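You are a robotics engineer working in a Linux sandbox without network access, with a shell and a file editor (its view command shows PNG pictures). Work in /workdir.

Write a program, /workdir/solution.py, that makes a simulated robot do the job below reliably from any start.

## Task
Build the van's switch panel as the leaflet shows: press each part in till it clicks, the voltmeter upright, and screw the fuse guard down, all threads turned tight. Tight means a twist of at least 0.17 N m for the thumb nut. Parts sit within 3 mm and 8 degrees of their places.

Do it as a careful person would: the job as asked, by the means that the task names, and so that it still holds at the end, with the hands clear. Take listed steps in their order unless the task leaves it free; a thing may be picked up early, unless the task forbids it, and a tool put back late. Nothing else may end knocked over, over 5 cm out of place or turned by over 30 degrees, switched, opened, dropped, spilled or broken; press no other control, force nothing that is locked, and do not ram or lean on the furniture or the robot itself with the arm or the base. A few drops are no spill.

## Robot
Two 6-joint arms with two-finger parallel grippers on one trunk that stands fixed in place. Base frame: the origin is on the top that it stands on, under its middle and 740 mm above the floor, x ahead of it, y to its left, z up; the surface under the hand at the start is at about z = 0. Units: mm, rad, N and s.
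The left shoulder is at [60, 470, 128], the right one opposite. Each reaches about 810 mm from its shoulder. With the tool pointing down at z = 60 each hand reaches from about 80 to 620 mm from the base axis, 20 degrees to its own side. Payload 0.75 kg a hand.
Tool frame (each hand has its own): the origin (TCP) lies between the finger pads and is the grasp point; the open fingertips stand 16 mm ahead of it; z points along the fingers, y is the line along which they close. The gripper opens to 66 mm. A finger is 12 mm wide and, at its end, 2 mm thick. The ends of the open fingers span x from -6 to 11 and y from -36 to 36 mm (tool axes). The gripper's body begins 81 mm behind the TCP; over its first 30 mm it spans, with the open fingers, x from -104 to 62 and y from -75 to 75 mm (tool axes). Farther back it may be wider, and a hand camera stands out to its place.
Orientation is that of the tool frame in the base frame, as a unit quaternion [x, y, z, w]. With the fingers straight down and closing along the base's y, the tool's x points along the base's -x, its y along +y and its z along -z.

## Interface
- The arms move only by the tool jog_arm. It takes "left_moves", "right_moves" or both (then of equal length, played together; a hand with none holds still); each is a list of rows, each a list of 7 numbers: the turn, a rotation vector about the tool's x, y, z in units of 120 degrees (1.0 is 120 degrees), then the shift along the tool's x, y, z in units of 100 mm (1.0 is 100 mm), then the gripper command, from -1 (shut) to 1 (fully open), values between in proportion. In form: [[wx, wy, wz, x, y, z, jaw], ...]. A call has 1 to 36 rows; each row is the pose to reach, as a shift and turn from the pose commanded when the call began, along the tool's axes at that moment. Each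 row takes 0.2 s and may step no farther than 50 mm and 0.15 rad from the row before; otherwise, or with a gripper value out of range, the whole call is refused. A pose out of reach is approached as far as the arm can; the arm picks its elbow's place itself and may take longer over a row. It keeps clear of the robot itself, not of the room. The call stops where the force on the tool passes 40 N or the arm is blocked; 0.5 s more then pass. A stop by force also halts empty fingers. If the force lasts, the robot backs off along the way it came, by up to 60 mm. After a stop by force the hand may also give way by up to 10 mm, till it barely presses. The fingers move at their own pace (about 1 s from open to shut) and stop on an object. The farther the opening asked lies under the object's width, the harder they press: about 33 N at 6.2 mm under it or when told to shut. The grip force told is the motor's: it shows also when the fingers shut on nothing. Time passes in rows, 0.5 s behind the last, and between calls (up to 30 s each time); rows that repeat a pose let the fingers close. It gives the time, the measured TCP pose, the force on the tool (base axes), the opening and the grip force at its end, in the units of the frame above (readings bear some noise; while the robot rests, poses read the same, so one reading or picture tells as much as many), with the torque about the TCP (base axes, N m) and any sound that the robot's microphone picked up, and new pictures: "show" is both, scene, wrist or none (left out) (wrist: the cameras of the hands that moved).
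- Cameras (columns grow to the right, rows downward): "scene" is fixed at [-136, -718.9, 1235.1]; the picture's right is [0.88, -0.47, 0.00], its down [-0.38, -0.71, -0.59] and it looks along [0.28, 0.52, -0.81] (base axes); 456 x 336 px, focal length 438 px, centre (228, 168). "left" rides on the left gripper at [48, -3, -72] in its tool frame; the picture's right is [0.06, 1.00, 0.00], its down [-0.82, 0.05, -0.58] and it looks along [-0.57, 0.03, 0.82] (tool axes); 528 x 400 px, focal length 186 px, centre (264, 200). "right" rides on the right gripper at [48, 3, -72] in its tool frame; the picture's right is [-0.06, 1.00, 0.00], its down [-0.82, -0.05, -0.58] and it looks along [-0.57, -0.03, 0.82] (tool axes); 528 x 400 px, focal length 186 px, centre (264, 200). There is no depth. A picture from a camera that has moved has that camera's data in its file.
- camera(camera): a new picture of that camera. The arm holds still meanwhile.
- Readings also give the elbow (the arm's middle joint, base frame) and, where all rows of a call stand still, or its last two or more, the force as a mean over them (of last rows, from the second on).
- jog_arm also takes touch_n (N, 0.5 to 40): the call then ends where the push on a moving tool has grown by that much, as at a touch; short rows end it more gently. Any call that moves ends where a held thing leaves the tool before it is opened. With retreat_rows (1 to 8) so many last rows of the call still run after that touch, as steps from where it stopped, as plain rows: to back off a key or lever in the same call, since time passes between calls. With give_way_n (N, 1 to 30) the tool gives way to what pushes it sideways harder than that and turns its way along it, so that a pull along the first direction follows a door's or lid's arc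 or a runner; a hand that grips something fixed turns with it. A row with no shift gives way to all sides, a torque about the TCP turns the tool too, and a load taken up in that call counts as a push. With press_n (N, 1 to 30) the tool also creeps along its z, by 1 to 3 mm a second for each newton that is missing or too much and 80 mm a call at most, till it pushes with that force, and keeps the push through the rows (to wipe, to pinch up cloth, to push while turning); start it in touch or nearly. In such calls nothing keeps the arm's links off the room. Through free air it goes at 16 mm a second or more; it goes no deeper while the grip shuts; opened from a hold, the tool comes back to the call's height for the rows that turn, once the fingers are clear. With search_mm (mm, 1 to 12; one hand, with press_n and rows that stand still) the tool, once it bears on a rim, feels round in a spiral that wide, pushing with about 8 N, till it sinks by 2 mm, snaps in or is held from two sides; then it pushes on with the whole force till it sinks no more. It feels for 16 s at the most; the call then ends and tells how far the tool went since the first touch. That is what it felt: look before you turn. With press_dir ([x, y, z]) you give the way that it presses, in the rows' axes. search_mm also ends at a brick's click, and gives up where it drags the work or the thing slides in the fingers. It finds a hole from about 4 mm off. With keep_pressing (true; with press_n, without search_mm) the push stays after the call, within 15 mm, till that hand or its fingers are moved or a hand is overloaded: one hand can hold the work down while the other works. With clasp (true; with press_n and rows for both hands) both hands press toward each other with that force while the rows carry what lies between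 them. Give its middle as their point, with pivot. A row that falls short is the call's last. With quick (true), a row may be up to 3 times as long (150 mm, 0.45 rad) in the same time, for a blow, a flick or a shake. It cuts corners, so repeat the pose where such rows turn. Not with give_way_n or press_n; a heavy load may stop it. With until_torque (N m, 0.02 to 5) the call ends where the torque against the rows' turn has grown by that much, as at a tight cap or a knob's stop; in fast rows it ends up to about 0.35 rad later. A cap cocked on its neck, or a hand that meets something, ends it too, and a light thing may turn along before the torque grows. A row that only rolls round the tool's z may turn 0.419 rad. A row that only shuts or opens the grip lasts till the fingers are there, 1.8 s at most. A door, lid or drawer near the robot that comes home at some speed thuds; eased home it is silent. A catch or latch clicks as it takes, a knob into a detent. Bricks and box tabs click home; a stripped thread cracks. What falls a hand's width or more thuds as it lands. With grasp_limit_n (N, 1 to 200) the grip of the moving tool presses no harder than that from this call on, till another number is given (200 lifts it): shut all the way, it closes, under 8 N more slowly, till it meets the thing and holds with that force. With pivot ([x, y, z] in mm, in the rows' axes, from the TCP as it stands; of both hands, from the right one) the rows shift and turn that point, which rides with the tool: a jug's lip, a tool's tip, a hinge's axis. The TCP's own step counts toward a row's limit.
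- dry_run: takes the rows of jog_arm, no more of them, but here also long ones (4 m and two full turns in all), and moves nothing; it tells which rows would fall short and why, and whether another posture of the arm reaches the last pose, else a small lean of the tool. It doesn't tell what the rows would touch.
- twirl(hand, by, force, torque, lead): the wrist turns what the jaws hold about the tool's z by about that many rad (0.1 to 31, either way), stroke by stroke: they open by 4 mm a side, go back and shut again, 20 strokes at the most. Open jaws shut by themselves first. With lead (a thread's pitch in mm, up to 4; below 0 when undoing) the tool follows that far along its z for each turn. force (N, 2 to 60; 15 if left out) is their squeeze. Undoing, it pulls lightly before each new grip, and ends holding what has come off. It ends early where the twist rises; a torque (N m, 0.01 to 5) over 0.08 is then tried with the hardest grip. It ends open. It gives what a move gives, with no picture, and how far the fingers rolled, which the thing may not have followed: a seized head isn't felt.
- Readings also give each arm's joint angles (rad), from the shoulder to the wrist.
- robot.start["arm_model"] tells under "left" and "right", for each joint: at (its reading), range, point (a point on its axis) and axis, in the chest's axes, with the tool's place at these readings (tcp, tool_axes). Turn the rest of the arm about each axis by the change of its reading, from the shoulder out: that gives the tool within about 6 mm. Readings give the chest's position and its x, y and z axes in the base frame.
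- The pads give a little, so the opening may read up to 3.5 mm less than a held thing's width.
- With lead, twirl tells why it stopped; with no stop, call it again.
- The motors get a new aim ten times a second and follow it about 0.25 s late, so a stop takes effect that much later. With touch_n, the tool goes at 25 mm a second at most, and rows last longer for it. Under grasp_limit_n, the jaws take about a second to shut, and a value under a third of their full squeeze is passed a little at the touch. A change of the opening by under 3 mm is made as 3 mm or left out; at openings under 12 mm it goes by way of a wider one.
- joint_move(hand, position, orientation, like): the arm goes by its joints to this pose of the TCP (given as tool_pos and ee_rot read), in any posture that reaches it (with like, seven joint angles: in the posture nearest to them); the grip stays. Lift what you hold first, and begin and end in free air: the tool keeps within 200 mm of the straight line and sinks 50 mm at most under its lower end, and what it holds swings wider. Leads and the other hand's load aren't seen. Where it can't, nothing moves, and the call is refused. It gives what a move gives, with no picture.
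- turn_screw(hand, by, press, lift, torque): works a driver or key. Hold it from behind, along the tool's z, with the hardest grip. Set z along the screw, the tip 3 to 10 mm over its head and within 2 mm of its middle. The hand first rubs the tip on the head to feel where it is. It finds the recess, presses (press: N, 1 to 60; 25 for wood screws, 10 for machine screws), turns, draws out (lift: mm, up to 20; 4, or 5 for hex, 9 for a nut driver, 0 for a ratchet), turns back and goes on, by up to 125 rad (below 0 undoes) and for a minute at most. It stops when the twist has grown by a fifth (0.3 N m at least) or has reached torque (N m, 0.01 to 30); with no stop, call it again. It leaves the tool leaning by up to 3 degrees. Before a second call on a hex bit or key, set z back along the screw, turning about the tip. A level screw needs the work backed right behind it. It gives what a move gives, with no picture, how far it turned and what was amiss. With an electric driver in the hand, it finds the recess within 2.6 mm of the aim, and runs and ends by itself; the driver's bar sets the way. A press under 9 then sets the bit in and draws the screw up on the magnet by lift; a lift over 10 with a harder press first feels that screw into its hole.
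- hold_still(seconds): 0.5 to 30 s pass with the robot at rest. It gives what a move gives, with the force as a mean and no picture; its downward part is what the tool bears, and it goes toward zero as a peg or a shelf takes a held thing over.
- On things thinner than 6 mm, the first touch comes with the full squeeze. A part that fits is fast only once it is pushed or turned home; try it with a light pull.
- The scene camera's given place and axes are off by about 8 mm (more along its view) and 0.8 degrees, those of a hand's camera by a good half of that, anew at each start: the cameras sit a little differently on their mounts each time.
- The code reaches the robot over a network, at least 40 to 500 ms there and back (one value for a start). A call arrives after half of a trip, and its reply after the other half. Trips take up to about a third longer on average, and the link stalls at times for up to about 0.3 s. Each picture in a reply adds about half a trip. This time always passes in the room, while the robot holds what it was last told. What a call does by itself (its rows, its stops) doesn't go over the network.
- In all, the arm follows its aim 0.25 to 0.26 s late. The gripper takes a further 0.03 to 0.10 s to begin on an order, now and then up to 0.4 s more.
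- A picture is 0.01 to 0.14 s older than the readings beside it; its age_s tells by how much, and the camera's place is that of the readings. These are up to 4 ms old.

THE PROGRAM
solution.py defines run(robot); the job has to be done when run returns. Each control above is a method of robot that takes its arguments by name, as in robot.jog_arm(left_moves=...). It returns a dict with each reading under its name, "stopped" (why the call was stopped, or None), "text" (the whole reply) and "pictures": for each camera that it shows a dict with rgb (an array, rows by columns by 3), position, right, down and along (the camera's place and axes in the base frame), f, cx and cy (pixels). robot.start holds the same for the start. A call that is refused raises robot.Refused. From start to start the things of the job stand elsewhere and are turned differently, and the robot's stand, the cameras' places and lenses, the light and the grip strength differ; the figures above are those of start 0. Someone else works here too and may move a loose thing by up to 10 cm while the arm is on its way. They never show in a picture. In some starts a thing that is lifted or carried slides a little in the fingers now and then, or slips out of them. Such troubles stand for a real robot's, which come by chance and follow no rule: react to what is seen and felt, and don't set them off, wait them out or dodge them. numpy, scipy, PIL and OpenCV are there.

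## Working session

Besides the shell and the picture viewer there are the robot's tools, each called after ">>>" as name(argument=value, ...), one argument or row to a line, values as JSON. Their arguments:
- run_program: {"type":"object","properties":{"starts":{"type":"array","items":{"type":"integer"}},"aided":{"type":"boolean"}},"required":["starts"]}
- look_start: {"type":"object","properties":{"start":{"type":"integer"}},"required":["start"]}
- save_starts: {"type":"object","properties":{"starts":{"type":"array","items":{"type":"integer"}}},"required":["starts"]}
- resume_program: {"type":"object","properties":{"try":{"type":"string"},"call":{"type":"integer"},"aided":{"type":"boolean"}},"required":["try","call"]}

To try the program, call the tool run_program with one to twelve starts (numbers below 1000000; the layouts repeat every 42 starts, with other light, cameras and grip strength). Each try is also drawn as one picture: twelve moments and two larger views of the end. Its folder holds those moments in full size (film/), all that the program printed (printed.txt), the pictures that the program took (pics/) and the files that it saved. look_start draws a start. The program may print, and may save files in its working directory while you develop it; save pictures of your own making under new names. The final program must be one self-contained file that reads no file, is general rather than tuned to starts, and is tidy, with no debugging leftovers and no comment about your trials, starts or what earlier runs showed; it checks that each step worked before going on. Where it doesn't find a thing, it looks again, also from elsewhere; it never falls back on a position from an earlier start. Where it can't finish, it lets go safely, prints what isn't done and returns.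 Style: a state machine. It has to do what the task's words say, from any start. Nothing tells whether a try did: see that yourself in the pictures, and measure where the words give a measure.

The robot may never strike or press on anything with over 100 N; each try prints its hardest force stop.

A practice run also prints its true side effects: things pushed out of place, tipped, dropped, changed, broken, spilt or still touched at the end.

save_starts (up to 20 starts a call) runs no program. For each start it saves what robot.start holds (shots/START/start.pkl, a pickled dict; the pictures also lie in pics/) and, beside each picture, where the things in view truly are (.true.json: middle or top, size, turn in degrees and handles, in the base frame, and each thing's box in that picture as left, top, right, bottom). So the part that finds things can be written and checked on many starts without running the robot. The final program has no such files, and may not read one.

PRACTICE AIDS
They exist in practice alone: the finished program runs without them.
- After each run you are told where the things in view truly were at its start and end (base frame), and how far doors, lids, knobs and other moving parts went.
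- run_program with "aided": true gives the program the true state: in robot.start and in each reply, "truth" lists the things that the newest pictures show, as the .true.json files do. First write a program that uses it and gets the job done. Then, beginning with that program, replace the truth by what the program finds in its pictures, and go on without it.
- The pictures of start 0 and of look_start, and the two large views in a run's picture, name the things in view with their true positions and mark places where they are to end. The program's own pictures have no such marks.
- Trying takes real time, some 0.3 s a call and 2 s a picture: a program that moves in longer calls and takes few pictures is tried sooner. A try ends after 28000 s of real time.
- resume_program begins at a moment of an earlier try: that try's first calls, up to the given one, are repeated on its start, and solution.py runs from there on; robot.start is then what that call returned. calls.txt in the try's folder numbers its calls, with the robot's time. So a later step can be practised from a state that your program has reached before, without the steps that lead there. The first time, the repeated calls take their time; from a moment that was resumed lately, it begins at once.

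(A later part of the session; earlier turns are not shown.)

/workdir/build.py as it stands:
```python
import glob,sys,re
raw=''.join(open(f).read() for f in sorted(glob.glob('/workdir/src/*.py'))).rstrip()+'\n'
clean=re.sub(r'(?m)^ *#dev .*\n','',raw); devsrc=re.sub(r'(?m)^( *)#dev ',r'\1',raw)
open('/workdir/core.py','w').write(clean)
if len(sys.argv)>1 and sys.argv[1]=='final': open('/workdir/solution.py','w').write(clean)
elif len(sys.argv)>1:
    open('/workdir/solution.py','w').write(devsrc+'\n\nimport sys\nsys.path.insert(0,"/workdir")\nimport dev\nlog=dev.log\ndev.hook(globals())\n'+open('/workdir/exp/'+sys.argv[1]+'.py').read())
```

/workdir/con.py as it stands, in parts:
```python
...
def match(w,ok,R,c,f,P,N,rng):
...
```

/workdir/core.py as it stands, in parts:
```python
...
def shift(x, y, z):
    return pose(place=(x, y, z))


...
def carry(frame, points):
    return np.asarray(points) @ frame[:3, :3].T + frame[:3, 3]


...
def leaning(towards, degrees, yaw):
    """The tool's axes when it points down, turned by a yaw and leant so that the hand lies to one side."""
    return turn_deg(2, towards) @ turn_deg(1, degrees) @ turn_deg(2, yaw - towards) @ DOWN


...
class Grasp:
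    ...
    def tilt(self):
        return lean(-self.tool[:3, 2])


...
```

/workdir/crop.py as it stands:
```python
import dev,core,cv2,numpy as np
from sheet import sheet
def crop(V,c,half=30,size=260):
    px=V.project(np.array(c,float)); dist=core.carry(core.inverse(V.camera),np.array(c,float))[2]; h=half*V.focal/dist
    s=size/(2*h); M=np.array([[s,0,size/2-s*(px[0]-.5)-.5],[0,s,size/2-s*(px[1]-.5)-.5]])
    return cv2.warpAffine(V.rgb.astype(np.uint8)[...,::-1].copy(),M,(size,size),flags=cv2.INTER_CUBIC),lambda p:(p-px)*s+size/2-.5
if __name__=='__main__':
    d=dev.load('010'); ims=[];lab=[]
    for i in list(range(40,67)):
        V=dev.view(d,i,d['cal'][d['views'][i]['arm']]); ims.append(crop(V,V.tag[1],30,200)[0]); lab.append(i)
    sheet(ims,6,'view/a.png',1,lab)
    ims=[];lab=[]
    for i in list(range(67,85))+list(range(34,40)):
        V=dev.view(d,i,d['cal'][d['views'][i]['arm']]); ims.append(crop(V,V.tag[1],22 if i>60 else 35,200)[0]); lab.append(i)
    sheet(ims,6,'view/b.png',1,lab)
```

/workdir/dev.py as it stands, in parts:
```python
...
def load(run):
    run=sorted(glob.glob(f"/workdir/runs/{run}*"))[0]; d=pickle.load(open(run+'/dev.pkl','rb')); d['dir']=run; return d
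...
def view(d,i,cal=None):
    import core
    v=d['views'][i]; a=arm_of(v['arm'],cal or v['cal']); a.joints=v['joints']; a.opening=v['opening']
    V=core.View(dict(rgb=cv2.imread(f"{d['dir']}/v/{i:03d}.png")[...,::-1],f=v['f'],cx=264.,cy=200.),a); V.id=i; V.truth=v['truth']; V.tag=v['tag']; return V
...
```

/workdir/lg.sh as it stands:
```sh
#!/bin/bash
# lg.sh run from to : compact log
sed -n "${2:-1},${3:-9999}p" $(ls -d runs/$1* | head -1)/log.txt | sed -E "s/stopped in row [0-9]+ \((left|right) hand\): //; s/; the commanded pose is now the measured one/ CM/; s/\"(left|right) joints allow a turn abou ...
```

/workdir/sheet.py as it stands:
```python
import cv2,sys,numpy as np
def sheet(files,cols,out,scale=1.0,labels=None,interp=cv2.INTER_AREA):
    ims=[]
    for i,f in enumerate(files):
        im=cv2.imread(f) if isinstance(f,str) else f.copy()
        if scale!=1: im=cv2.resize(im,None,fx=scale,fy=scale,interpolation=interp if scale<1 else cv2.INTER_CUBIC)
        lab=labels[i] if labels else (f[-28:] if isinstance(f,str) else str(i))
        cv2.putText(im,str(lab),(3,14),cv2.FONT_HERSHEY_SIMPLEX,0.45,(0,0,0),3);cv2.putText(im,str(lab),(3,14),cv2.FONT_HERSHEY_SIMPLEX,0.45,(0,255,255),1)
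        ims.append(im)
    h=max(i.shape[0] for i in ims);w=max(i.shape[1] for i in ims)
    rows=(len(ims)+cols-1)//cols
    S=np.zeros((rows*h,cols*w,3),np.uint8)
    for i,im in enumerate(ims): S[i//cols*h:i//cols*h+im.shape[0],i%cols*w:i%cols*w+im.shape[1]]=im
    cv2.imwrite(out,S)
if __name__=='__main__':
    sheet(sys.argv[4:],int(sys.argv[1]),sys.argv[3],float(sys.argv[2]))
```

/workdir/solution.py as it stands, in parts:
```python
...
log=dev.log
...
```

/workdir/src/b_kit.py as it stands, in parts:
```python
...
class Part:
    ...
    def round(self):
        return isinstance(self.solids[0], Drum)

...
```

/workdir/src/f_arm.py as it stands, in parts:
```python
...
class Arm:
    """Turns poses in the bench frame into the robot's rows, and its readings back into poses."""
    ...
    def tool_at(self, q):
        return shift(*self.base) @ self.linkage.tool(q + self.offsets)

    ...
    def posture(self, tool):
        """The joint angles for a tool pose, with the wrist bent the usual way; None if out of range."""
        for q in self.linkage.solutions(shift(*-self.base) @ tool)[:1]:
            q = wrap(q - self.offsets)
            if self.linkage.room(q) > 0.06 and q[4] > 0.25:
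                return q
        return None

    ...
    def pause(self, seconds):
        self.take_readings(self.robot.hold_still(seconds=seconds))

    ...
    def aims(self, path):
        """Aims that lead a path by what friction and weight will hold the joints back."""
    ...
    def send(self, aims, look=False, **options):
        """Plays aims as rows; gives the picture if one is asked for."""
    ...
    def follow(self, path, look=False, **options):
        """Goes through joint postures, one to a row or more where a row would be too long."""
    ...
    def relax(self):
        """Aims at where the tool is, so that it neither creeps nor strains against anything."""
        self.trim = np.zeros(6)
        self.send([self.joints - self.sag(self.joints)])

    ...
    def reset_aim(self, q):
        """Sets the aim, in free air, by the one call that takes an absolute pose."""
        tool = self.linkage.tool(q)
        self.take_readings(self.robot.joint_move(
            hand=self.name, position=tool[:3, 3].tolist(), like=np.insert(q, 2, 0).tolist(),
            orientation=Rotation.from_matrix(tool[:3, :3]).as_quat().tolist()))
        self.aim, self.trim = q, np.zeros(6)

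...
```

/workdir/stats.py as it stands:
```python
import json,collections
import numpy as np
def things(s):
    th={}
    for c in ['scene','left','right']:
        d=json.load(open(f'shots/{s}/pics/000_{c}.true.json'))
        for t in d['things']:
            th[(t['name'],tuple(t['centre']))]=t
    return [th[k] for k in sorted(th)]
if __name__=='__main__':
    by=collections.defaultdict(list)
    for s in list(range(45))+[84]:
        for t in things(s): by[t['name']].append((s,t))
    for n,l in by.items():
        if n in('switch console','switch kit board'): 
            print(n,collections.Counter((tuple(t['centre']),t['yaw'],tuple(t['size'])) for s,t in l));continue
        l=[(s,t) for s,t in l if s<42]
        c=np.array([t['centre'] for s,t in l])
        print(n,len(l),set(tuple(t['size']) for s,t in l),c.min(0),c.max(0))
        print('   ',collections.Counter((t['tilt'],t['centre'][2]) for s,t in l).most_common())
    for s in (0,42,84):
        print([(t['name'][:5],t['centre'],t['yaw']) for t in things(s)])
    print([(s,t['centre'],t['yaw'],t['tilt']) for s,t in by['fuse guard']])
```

```bash
cd /workdir
./lg.sh 022_start4 18 135 200 | awk '/^lower/{printf "L%s %s %s %s f%s; ",$2,$3,$4,$5,$8; next} {print}' | cut -c1-900
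```

```text
found red fuse 0.34 [-14.2 408.66 14.69] 109
found guard 0.64 [64.19 -310.69 18.39] 1
lost: []
== locate [orange fuse] call 47 t 200.3
close v40 q 0.80 [77.2 385.2 12.6] [0.13 -0.09 0.42] 88 truth [77. 385. 12.] yaw -164.0 tilt 90
== pick [orange fuse] call 51 t 245.4
plan 2.5 left tilt 37 lean 50 True 10.0
pre v43 q 0.64 [77.1 385.5 12.6] [-0.08 0.28 0.] truth [77. 385. 12.] yaw -164.0 tilt 90
at grasp 0.6 [-0.44 -0.06 0.12] [0.5 0.8 1.7]
closed 17.8 18.9 [-0.47 -0.71 -0.15]
hand v44 q 0.45 [74.9 389.9 41.3] [-0.44 -0.01 -0.01 -0.01 -1.62 4.22] 17.8 truth [76. 386. 42.] yaw -163.0 tilt 90
decide 0.1 [-46. 108. 56.4] 12.05
== insert [orange fuse] call 62 t 263.3
hand v45 q 0.35 [-45.5 107.7 71.2] [-0.02 0. -0. 0.04 -0.66 1.53] 17.8 truth [-49. 107. 65.] yaw 90.0 tilt 27
console [0.26 0.01 0.11]
L4.3 [1.37 -1.11 8.24] f16.5]; L4.3 [0.09 -1.89 7.59] f14.6]; L4.3 [1.11 -1.05 7.79] f11.9]; L4.3 [0.22 -0.45 8.] f11.7]; L4.3 [1.18 -0.62 8.05] f11.7]; L4.3 [1.46 -0.57 7.48] f10.1]; L4.3 [0.76 -1.32 7.76] f7.8]; L4.3 [0.09 -0.43 6.87] f8.4]; L4.3 [-0.03 1.13 7.31] f12.3]; hand v46 q 0.37 [-43.3 109.2 63.8] [0. -0. 0. -0.02 0.13 0.03] 17.8 truth [-49. 109. 60.] yaw 91.0 tilt 48
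SETBACK it did not find its way in
hand v47 q 0.36 [-43.5 108.5 94.] [-0.27 0. -0. -0.23 0.16 1.45] 17.8 truth [-49. 109. 89.] yaw 91.0 tilt 48
decide 0.0 [-46. 108. 56.4] 4.83
== insert [orange fuse] call 118 t 331.8
hand v48 q 0.49 [-45.4 108.1 70.] [0. -0. 0. 0.07 0.05 0.03] 17.8 truth [-52. 108. 67.] yaw 91.0 tilt 63
console [0.18 0.11 0.15]
L4.3 [0.57 -0.4 6.79] f8.2]; L4.3 [0.21 -0.49 6.13] f7.6]; L1.8 [0.11 -0.62 6.1] f11.1]; L4.3 [-1.02 -0.81 6.29] f6.2]; L1.8 [-0.98 -0.84 6.18] f8.8]; L4.3 [0. -0.34 6.02] f6.4]; L1.8 [0.01 -0.33 6.02] f12.1]; L4.3 [0.26 -0.52 6.54] f9.8]; L4.3 [0.89 -1.05 5.64] f6.1]; L1.8 [0.86 -1.02 5.61] f11.3]; L4.3 [-0.19 0.47 7.21] f11.9]; L4.3 [0.98 -0.32 5.73] f1.]; L1.8 [0.94 -0.27 5.54] f9.3]; L4.3 [-0.74 0.16 7.4] f12.5]; hand v49 q 0.51 [-44. 108.3 64.] [0. 0. -0. -0.01 0.08 0.05] 17.8 truth [-51. 109. 60.] yaw 91.0 tilt 64
SETBACK it did not find its way in
hand v50 q 0.49 [-43.5 108.6 94.] [0. 0. -0. 0.05 0.02 0.01] 17.8 truth [-50. 109. 90.] yaw 91.0 tilt 64
decide 0.0 [-46. 108. 56.4] 4.81
== insert [orange fuse] call 173 t 395.1
hand v51 q 0.44 [-45.2 108.1 69.6] [0. 0. -0. 0.01 0.03 0.02] 17.8 truth [-52. 108. 66.] yaw 91.0 tilt 64
console [0.36 -0.07 0.17]
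L4.3 [0.69 -0.73 6.68] f9.6]; L4.3 [0.9 0.11 6.39] f4.3]; L4.3 [0.45 0.53 7.02] f10.5]; L4.3 [0.01 -0.03 6.09] f5.9]; L1.8 [0.02 -0.06 6.11] f9.9]; L4.3 [0.87 -0.19 6.88] f11.]; L4.3 [-0.66 0.28 5.27] f8.4]; L1.8 [-0.69 0.31 5.36] f5.]; L4.3 [1.31 -1.67 7.26] f10.7]; L4.3 [0.3 -0.04 5.28] f5.3]; L1.8 [0.31 -0.05 5.28] f2.5]; L4.3 [0.73 -0.79 7.31] f10.]; hand v52 q 0.51 [-42.3 107.1 63.9] [0. -0. 0. 0.01 0.04 0.03] 17.8 truth [-49. 107. 61.] yaw 91.0 tilt 64
SETBACK it did not find its way in
hand v53 q 0.49 [-42.2 107.5 93.6] [0. -0. 0. 0.03 0. 0.] 17.8 truth [-49. 107. 90.] yaw 91.0 tilt 64
decide 20.0 [-112. -60. 21.52] 0.0
== put_down [orange fuse] call 230 t 459.7
hand v54 q 0.55 [-112. -60.8 42.4] [-0. -0. 0. 0.01 0.1 0.06] 17.8 truth [-106. -61. 38.] yaw -90.0 tilt 59
put [-0.36 -0.16 1.02] [-0.1 -1. 0.5]
== locate [orange fuse] call 238 t 479.2
close v55 q 0.76 [-107.2 -58.4 13.1] [5.2 0.36 -5.39] 86 truth [-107. -59. 12.] yaw -90.0 tilt 90
== pick [orange fuse] call 244 t 505.9
plan 3.3 left tilt 53 lean 34 True 10.0
pre v58 q 0.72 [-107.4 -58.9 13.2] [-0.19 -0.56 0.04] truth [-107. -59. 12.] yaw -90.0 tilt 90
at grasp 0.8 [-0.6 0.48 0.09] [0.6 -0.2 1.1]
closed 17.8 18.9 [-0.4 0.39 -0.64]
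hand v59 q 0.69 [-107.7 -59.1 42.3] [-0. 0. -0. -0.06 -0.06 -0.27] 17.8 truth [-107. -59. 41.] yaw -91.0 tilt 90
decide 2.0 [-46. 108. 56.4] 52.18
== insert [orange fuse] call 259 t 537.5
hand v60 q 0.31 [-45.9 108. 69.7] [0. 0. -0. -0.17 -0.01 -0.05] 17.8 truth [-45. 108. 69.] yaw 92.0 tilt 4
console [-0.2 -0.09 -0.3]
L4.3 [1.01 -1.02 7.34] f3.7]; L4.3 [-0.02 -0.29 6.51] f4.6]; L4.3 [0.55 0.75 5.68] f5.6]; L1.8 [0.47 0.45 5.55] f6.5]; L4.3 [0.34 -1.04 6.6] f3.8]; L4.3 [-0.09 -0.69 6.73] f4.2]; L4.3 [-0.12 -0.82 6.56] f5.5]; L4.3 [-0.22 -0.92 6.14] f6.5]; L1.8 [-0.2 -1. 5.84] f9.4]; L4.3 [-0.58 -0.72 5.78] f4.]; L1.8 [-0.56 -0.85 5.73] f7.1]; L4.3 [0.69 0.32 6.91] f3.6]; hand v61 q 0.31 [-45.5 108. 62.] [0. -0.01 0. 0.17 2.5 -1.14] 17.8 truth [-47. 108. 62.] yaw 91.0 tilt 5
SETBACK it did not find its way in
hand v62 q 0.37 [-45. 108.8 92.3] [-0. 0. -0. 0.13 0.01 0.04] 17.8 truth [-46. 109. 93.] yaw 91.0 tilt 4
decide 2.0 [-46. 108. 56.4] 52.02
== insert [orange fuse] call 322 t 616.6
hand v63 q 0.33 [-45.5 107.2 69.4] [0. 0. -0. 0.09 0.01 0.05] 17.8 truth [-47. 107. 70.] yaw 91.0 tilt 5
console [0.17 -0.08 -0.24]
L4.3 [0.71 -0.34 5.18] f1.]; L1.8 [0.85 -0.37 5.05] f6.3]; hand v64 q 0.32 [-44.9 107.7 61.3] [-0. -0. 0. -0.05 -0.01 -0.03] 17.8 truth [-46. 108. 62.] yaw 91.0 tilt 1
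```

```bash
cd /workdir && cat vs.py; ./lg.sh 022_start4 135 200 200 | awk '/^lower/{printf "L%s %s %s %s f%s; ",$2,$3,$4,$5,$8; next} {print}' | cut -c1-600 | head -32; cat > zs.py <<'E'
# zs.py run ids : zoom on the space between the fingers
import dev,sys,cv2,numpy as np
from core import *
from crop import crop
from sheet import sheet
d=dev.load(sys.argv[1]); ids=eval(sys.argv[2]); half=float(sys.argv[3]) if len(sys.argv)>3 else 20
ims=[(255*(crop(V:=dev.view(d,i),carry(V.tool,(3,0,18)),half,240)[0]/255.)**.7).astype(np.uint8) for i in ids]
sheet(ims,6,'view/a.png',1,list(ids))
E
python3 zs.py 022_start4 "[43,44,45,46,48,49,59,60,61,63,64,65]"
```

```text
import cv2,glob,sys
from sheet import sheet
r=sorted(glob.glob('runs/'+sys.argv[1]+'*'))[0]; f=sorted(glob.glob(r+'/v/*.png')); ids=eval(sys.argv[2]) if len(sys.argv)>2 else range(len(f)); ids=[i for i in ids if i<len(f)]
full=len(sys.argv)>3
sheet([cv2.imread(f[i]) if full else cv2.imread(f[i])[50:270,134:394] for i in ids],4 if full else 6,'view/a.png',.7 if full else 1,[str(i) for i in ids])
seat v65 q 0.20 [-46. 108.3 60.1] [0. 0.02 0. 0.27 -0.04 3.74] truth [-46. 106. 61.] yaw 91.0 tilt 11
== locate [orange fuse] call 334 t 629.8
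close v66 q 0.39 [-45.6 105.5 61.4] [-0.62 -2.18 0.12] 7 truth [-46. 106. 61.] yaw 91.0 tilt 11
== press [orange fuse] call 338 t 651.7
push 0.0 [2.68 0.27 8.01] [0.3 0.4 0.3] []
push 5.0 [2.46 0.27 6.35] [0.3 -0.4 0.3] []
push 6.0 [2.64 0.22 6.07] [0.3 1.3 7.7] []
push 11.0 [2.66 1.64 4.8] [1.1 2.8 12.4] []
push 16.0 [2.75 3.25 3.82] [1.1 4.6 19.7] []
push 21.0 [4. 6.08 0.95] [-1. 5. 25.5] []
push 22.0 [3.98 5.98 0.96] [-1.8 6.7 28.7] []
push 27.0 [3.99 5.96 0.88] [-1.1 5.4 32.9] []
SETBACK the left arm was stopped: the force on the tool passed its limit at 40 N (the readings are from after the stop) CM
== locate [orange fuse] call 358 t 676.8
close v69 q 0.45 [-45.3 108.2 58.2] [0.3 2.7 -3.22] 3 truth [-45. 108. 58.] yaw 90.0 tilt 7
== press [orange fuse] call 362 t 693.8
push 0.0 [1.61 -1.42 4.35] [0.4 -0.9 0.4] []
push 5.0 [0.98 -0.36 2.03] [-0.5 -1.5 2.4] []
push 6.0 [1.08 -1.33 1.64] [-1.2 -0.8 7.2] []
push 11.0 [0.1 -1.55 1.66] [0.1 0.5 11.1] []
push 16.0 [0.06 -1.79 1.63] [0.1 -1.3 17.9] []
push 21.0 [0.06 -1.79 1.54] [0.2 -1. 19.8] []
push 26.0 [-0.14 -2.05 0.04] [1.3 -1.9 26.1] ['snap']
push 27.0 [-0.14 -1.97 0.03] [0.6 -1.9 31.6] ['snap']
== done [orange fuse] call 376 t 713.0
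== locate [red fuse] call 376 t 713.0
close v72 q 0.31 [-14. 408.2 12.8] [0.18 -0.42 -1.86] 96 truth [-15. 415. 12.] yaw 10.0 tilt 90
== pick [red fuse] call 380 t 734.9
plan 3.2 left tilt 45 lean 51 True 10.0
pre v75 q 0.27 [-14.1 408.2 12.6] [-0.04 -0.07 -0.19] truth [-15. 415. 12.] yaw 10.0 tilt 90
SETBACK it does not lie as it did
== locate [red fuse] call 387 t 750.1
```

View /workdir/view/a.png

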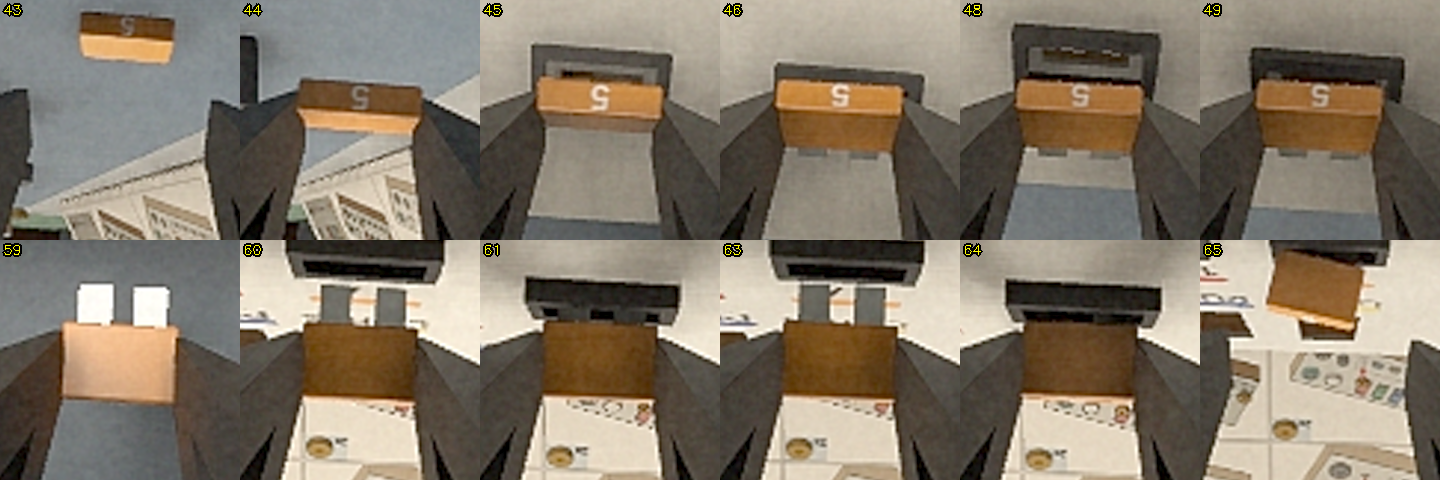

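```bash
cd /workdir
cat > exp/fine.py <<'E'
def run(robot):
    robot=dev.Rec(robot); arm=Arm(robot,'left',[]); rng=np.random.default_rng(1); out=[]
    for place,towards,deg in (((-46,60,130),0,0),((-46,0,130),180,45)):
        q=arm.posture(shift(*place)@leaning(towards,deg,0)); arm.reset_aim(q); arm.follow([q+.02]); arm.follow([q]); arm.relax(); arm.pause(1)
        for j in (1,3,4,0,2):
            arm.relax()
            for k in range(10):
                d=np.zeros(6); d[j]=rng.choice([-1,1])*rng.uniform(.3,2.5)/(200 if j>2 else 400)
                q0,a0,t0=arm.joints,arm.aim,arm.tool; a=a0.copy(); a[j]=arm.aims([q0+d])[0][j]
                arm.send([a]*2); e=arm.joints-q0-d
                log(j,np.degrees(d[j]).round(2),np.degrees(e).round(2),(arm.tool-arm.tool_at(q0+d))[:3,3])
                out.append((j,d,q0,a0,a,arm.joints))
    pickle.dump(out,open('fine.pkl','wb'))
import pickle
E
python3 build.py fine
```

```text
(no output)
```

>>> run_program(
  starts=[1],
  aided=true,
)

```text
start 1: the program ran to its end; ended at 131 s after 120 calls; force stops 0; side effects: none; picture: runs/023_start1/film.png
truly, at the start (base frame, mm): fuse guard middle [442.0, -312.0, 18.0], turned -86.0 degrees; rocker module middle [410.0, 210.0, 21.0], turned -28.0 degrees; rocker module middle [259.0, 283.0, 21.0], turned -152.0 degrees; rocker module middle [434.0, 378.0, 21.0], turned -58.0 degrees; rocker module middle [176.0, 376.0, 17.0], turned 167.0 degrees; blade fuse middle [306.0, 172.0, 12.0], turned 28.0 degrees; blade fuse middle [442.0, 280.0, 12.0], turned -68.0 degrees; blade fuse middle [384.0, 315.0, 12.0], turned 68.0 degrees; blade fuse middle [223.0, 102.0, 12.0], turned 82.0 degrees; voltmeter middle [346.0, -271.0, 26.0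], turned -28.0 degrees; charging module middle [231.0, -81.0, 26.0], turned -173.0 degrees; outlet module middle [287.0, -392.0, 26.0], turned -21.0 degrees; dimmer knob middle [168.0, -293.0, 12.0], turned -88.0 degrees; thumb nut middle [244.0, -235.0, 16.0], turned 23.0 degrees; thumb nut middle [376.0, -456.0, 12.0], turned -7.0 degrees; switch console middle [340.0, -20.0, 45.0], turned -90.0 degrees
truly, at the end (base frame, mm): fuse guard middle [442.0, -312.0, 18.0], turned -86.0 degrees; rocker module middle [410.0, 210.0, 21.0], turned -28.0 degrees; rocker module middle [259.0, 283.0, 21.0], turned -152.0 degrees; rocker module middle [434.0, 378.0, 21.0], turned -58.0 degrees; rocker module middle [176.0, 376.0, 17.0], turned 167.0 degrees; blade fuse middle [306.0, 172.0, 12.0], turned 28.0 degrees; blade fuse middle [442.0, 280.0, 12.0], turned -68.0 degrees; blade fuse middle [384.0, 315.0, 12.0], turned 68.0 degrees; blade fuse middle [223.0, 102.0, 12.0], turned 82.0 degrees; voltmeter middle [346.0, -271.0, 26.0], turned -28.0 degrees; charging module middle [231.0, -81.0, 26.0], turned -173.0 degrees; outlet module middle [287.0, -392.0, 26.0], turned -21.0 degrees; dimmer knob middle [168.0, -293.0, 12.0], turned -88.0 degrees; thumb nut middle [244.0, -235.0, 16.0], turned 23.0 degrees; thumb nut middle [376.0, -456.0, 12.0], turned -7.0 degrees; switch console middle [340.0, -20.0, 45.0], turned -90.0 degrees
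```

```bash
cd /workdir && head -50 runs/023*/log.txt | sed 's/  */ /g' | awk 'NR%10<7 && NR%10>0'; python3 - <<'E'
import pickle,numpy as np,glob
np.set_printoptions(precision=3,suppress=True,linewidth=160)
o=pickle.load(open(glob.glob('runs/023*/fine.pkl')[0],'rb'))
for b in range(10):
    e=np.degrees([x[5]-x[2]-x[1] for x in o[10*b:10*b+10]]); print(o[10*b][0],e.std(0),(e[:,o[10*b][0]]*np.sign([x[1].sum() for x in o[10*b:10*b+10]])).mean().round(3))
E
```

```text
1 -0.34 [-0.01 0.25 -0.01 0.07 0.01 -0.01] [-0.16 -0.12 -2.03]
1 0.09 [-0.02 0. 0.01 -0.1 0.06 -0. ] [ 0.35 0.5 -0.07]
1 0.14 [ 0. -0.13 -0.01 -0.01 -0.09 0. ] [ 0.2 -0.3 1.09]
1 0.18 [ 0.04 -0.11 0. 0.02 -0.17 0.01] [-0.07 -0.7 0.9 ]
1 -0.17 [ 0. 0.06 0.01 0.03 0.26 -0. ] [-0.58 0.77 -0.58]
1 0.22 [ 0.02 -0.12 -0.04 0.06 -0.18 0. ] [ 0.09 -0.87 1.16]
3 -0.17 [-0.01 0.01 -0.02 -0.01 0.08 0.08] [-0.03 0.22 0.02]
3 -0.34 [-0.01 0.02 -0.05 0.35 0.04 -0.08] [-0.97 -0.62 0.11]
3 0.25 [ 0.01 0.01 -0.01 -0.18 0.01 -0. ] [ 0.45 0.25 -0.01]
3 -0.56 [-0. -0.02 0.01 0.35 0.01 -0.03] [-1.07 -0.49 0.09]
3 -0.39 [ 0.01 -0.01 0. 0.28 0.02 0.01] [-0.94 -0.45 0.08]
3 -0.7 [-0.04 0. -0. 0.01 -0.32 0.03] [ 0.8 -0.82 0. ]
4 -0.16 [-0.02 0.01 0. -0. -0.08 -0.01] [ 0.31 -0.13 -0.09]
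4 0.48 [ 0.03 -0.01 0.03 0.21 0.1 -0. ] [-1.05 -0.06 -0.04]
4 -0.47 [ 0. 0. -0.03 -0.13 0.15 0.01] [0.17 0.56 0.12]
4 0.66 [-0.01 -0.03 0.02 -0.01 -0.26 -0. ] [ 0.47 -0.66 0.09]
4 -0.42 [-0.01 0.01 -0.01 0.02 0.2 -0. ] [-0.34 0.58 -0.01]
4 -0.38 [ 0. -0.01 0.01 0.02 0.08 -0. ] [-0.24 0.22 0.02]
0 0.2 [-0.21 -0. 0.05 0.1 -0.46 -0.01] [ 1.88 -0.5 -0.21]
0 0.28 [-0.23 -0.03 0.06 0. -0.03 0.02] [ 1.61 1.09 -0.02]
0 -0.3 [ 0.2 -0.01 -0.01 -0.17 0.07 -0.02] [-1. -0.37 0.12]
0 -0.26 [ 0.19 0.01 0.01 -0. 0.03 0.01] [-1.43 -0.66 -0.11]
0 0.1 [-0.11 -0.02 -0. 0.15 0.07 -0.05] [0.21 0.39 0.15]
0 0.3 [-0.28 -0.01 0.02 0. 0.02 0. ] [ 1.96 1.29 -0. ]
2 0.05 [-0.01 -0.04 0.16 0.23 -0.12 -0.02] [-0.71 -0.09 -0.48]
2 -0.25 [ 0. 0.04 -0.04 -0.27 0.28 0.06] [ 0.38 1.17 -0.18]
2 -0.31 [-0.01 -0.04 0.2 0.06 -0.27 -0.05] [-0.06 -0.11 -0.71]
2 0.13 [ 0.03 -0.01 0.13 -0.08 -0.13 0.01] [-0.05 0.1 -0.61]
2 -0.24 [ 0. 0. 0.16 0.04 0.12 -0. ] [-0.71 0.88 -0.87]
2 -0.3 [-0.01 0.01 0.06 0.01 0.08 -0.01] [-0.19 0.47 -0.37]
1 [0.021 0.142 0.016 0.063 0.189 0.046] -0.122
3 [0.018 0.017 0.02  0.188 0.151 0.04 ] -0.104
4 [0.018 0.013 0.017 0.109 0.149 0.009] -0.046
0 [0.153 0.028 0.046 0.086 0.163 0.03 ] -0.124
2 [0.013 0.026 0.131 0.149 0.16  0.024] -0.004
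1 [0.01  0.141 0.019 0.075 0.115 0.048] -0.08
3 [0.026 0.023 0.025 0.161 0.113 0.078] 0.024
4 [0.01  0.013 0.022 0.159 0.219 0.014] -0.18
0 [0.112 0.027 0.029 0.017 0.094 0.033] -0.094
2 [0.01  0.022 0.094 0.022 0.103 0.071] -0.103
```

```bash
cd /workdir
python3 - <<'E'
import re,glob,numpy as np,collections
D=collections.defaultdict(list)
for f in glob.glob('runs/02[12]*/log.txt'):
    part=''
    for l in open(f):
        m=re.match(r'== \w+ \[(.*)\]',l)
        if m: part=m[1].split()[-1] if m[1] else ''
        m=re.match(r'(close|seat|home) v\d+ q (\S+) \[([^]]*)\].*truth \[(.*)\] yaw (\S+) tilt (\S+)',l)
        if m and float(m[2])>.45:
            p,t=np.array(m[3].split(),float),np.array(m[4].split(),float)
            if np.abs(p-t).max()<4: D[part,'console' if t[2]>40 else 'bench',int(t[2]) if part in('fuse','nut','guard') else 0].append(p-t)
for k,v in sorted(D.items()): print(k,len(v),np.mean(v,0).round(2),np.std(v,0).round(2))
E
python3 -c "
from stats import *
for t in things(0): print(t['name'],t['size'],t['foot_top_z'],t['centre'],t['tilt'])" | sort -u | head -20
```

```text
('charger', 'bench', 0) 1 [-0.1 -0.1  1.1] [0. 0. 0.]
('charger', 'console', 0) 2 [0.15 0.   1.3 ] [0.05 0.1  0.1 ]
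('fuse', 'bench', 7) 4 [-0.43 -0.75  0.8 ] [0.11 0.05 0.25]
('fuse', 'bench', 12) 33 [-0.02 -0.1   0.38] [0.56 0.66 0.33]
('fuse', 'console', 56) 1 [ 0.3 -1.1  1. ] [0. 0. 0.]
('fuse', 'console', 59) 1 [ 0.2 -1.2  1.9] [0. 0. 0.]
('fuse', 'console', 61) 1 [0.6 0.2 0.7] [0. 0. 0.]
('guard', 'bench', 18) 5 [0.1  0.2  0.88] [0.74 0.48 0.52]
('guard', 'console', 62) 5 [-0.18  0.4   0.06] [0.21 0.09 0.54]
('knob', 'bench', 0) 1 [ 0.1 -1.   0.8] [0. 0. 0.]
('knob', 'console', 0) 2 [-0.35 -0.1  -0.05] [0.05 0.1  0.75]
('nut', 'bench', 7) 3 [ 0.1 -0.4  0.6] [0.22 0.78 0.86]
('nut', 'bench', 10) 1 [-0.6 -0.2  1.9] [0. 0. 0.]
('nut', 'bench', 11) 1 [-1.8  0.4 -0.2] [0. 0. 0.]
('nut', 'bench', 12) 4 [ 0.8   0.05 -0.1 ] [0.88 0.41 0.31]
('nut', 'bench', 13) 1 [ 0.5 -0.5 -0.9] [0. 0. 0.]
('nut', 'bench', 16) 13 [0.12 0.2  0.42] [0.66 0.54 0.43]
('outlet', 'bench', 0) 1 [ 0.  -0.1  0.6] [0. 0. 0.]
('outlet', 'console', 0) 2 [ 0.45 -0.8   1.25] [0.15 0.7  0.05]
('rocker', 'bench', 0) 6 [0.13 0.07 0.45] [0.33 0.44 0.86]
('rocker', 'console', 0) 7 [0.21 0.2  1.51] [0.14 0.36 0.48]
('voltmeter', 'bench', 0) 1 [ 0.1 -0.1  0.3] [0. 0. 0.]
blade fuse [19.0, 5.0, 19.0] [9.0, 14.0] [237.0, 407.0, 12.0] 90
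blade fuse [19.0, 5.0, 19.0] [9.0, 14.0] [320.0, 323.0, 12.0] 90
blade fuse [19.0, 5.0, 19.0] [9.0, 14.0] [411.0, 255.0, 12.0] 90
blade fuse [19.0, 5.0, 19.0] [9.0, 14.0] [434.0, 398.0, 12.0] 90
charging module [36.0, 36.0, 34.0] [-11.0, 44.0] [503.0, -289.0, 17.0] 80
dimmer knob [24.0, 24.0, 16.0] [9.0, 25.0] [326.0, -374.0, 17.0] 0
fuse guard [205.0, 26.0, 18.0] [9.0, 27.0] [406.0, -302.0, 18.0] 0
outlet module [36.0, 36.0, 34.0] [9.0, 43.0] [199.0, -198.0, 26.0] 0
rocker module [24.0, 44.0, 34.0] [-1.0, 33.0] [175.0, 180.0, 16.0] 108
rocker module [24.0, 44.0, 34.0] [-2.0, 36.0] [180.0, 392.0, 17.0] 59
rocker module [24.0, 44.0, 34.0] [7.0, 34.0] [196.0, 271.0, 21.0] 84
rocker module [24.0, 44.0, 34.0] [7.0, 34.0] [374.0, 304.0, 21.0] 84
switch console [320.0, 150.0, 71.0] [9.0, 80.0] [340.0, -20.0, 45.0] 0
thumb nut [25.0, 25.0, 13.0] [-6.0, 29.0] [286.0, -456.0, 12.0] 50
thumb nut [25.0, 25.0, 13.0] [9.0, 22.0] [345.0, -316.0, 16.0] 0
voltmeter [36.0, 36.0, 34.0] [9.0, 43.0] [216.0, -268.0, 26.0] 0
```

```bash
cd /workdir && ls && wc -l src/*.py
```

```text
__pycache__
build.py
cal1.py
cal2.py
cal3.py
con.py
core.py
crop.py
dev.py
dial.pkl
ds.py
exp
fing.py
fs.py
geo1.py
geo2.py
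hh.py
kin.py
lag.py
lg.sh
meas.py
o1.txt
o2.txt
pics
plot.py
quads.pkl
rect.py
runs
sheet.py
shots
solution.py
src
src_v1
src_v2
start0
stats.py
t1.py
t10.py
t11.py
t12.py
t13.py
t14.py
t2.py
t20.py
t21.py
t22.py
t3.py
t30.py
t31.py
t32.py
t4.py
t5.py
t6.py
t7.py
t8.py
t9.py
templ0.png
view
vs.py
xlib.py
zs.py
   187 src/a_base.py
   254 src/b_kit.py
    73 src/c_scene.py
   203 src/d_view.py
   393 src/e_find.py
   174 src/e_survey.py
   306 src/f_arm.py
    82 src/g_look.py
   214 src/h_plan.py
   382 src/j_job.py
  2268 total
```

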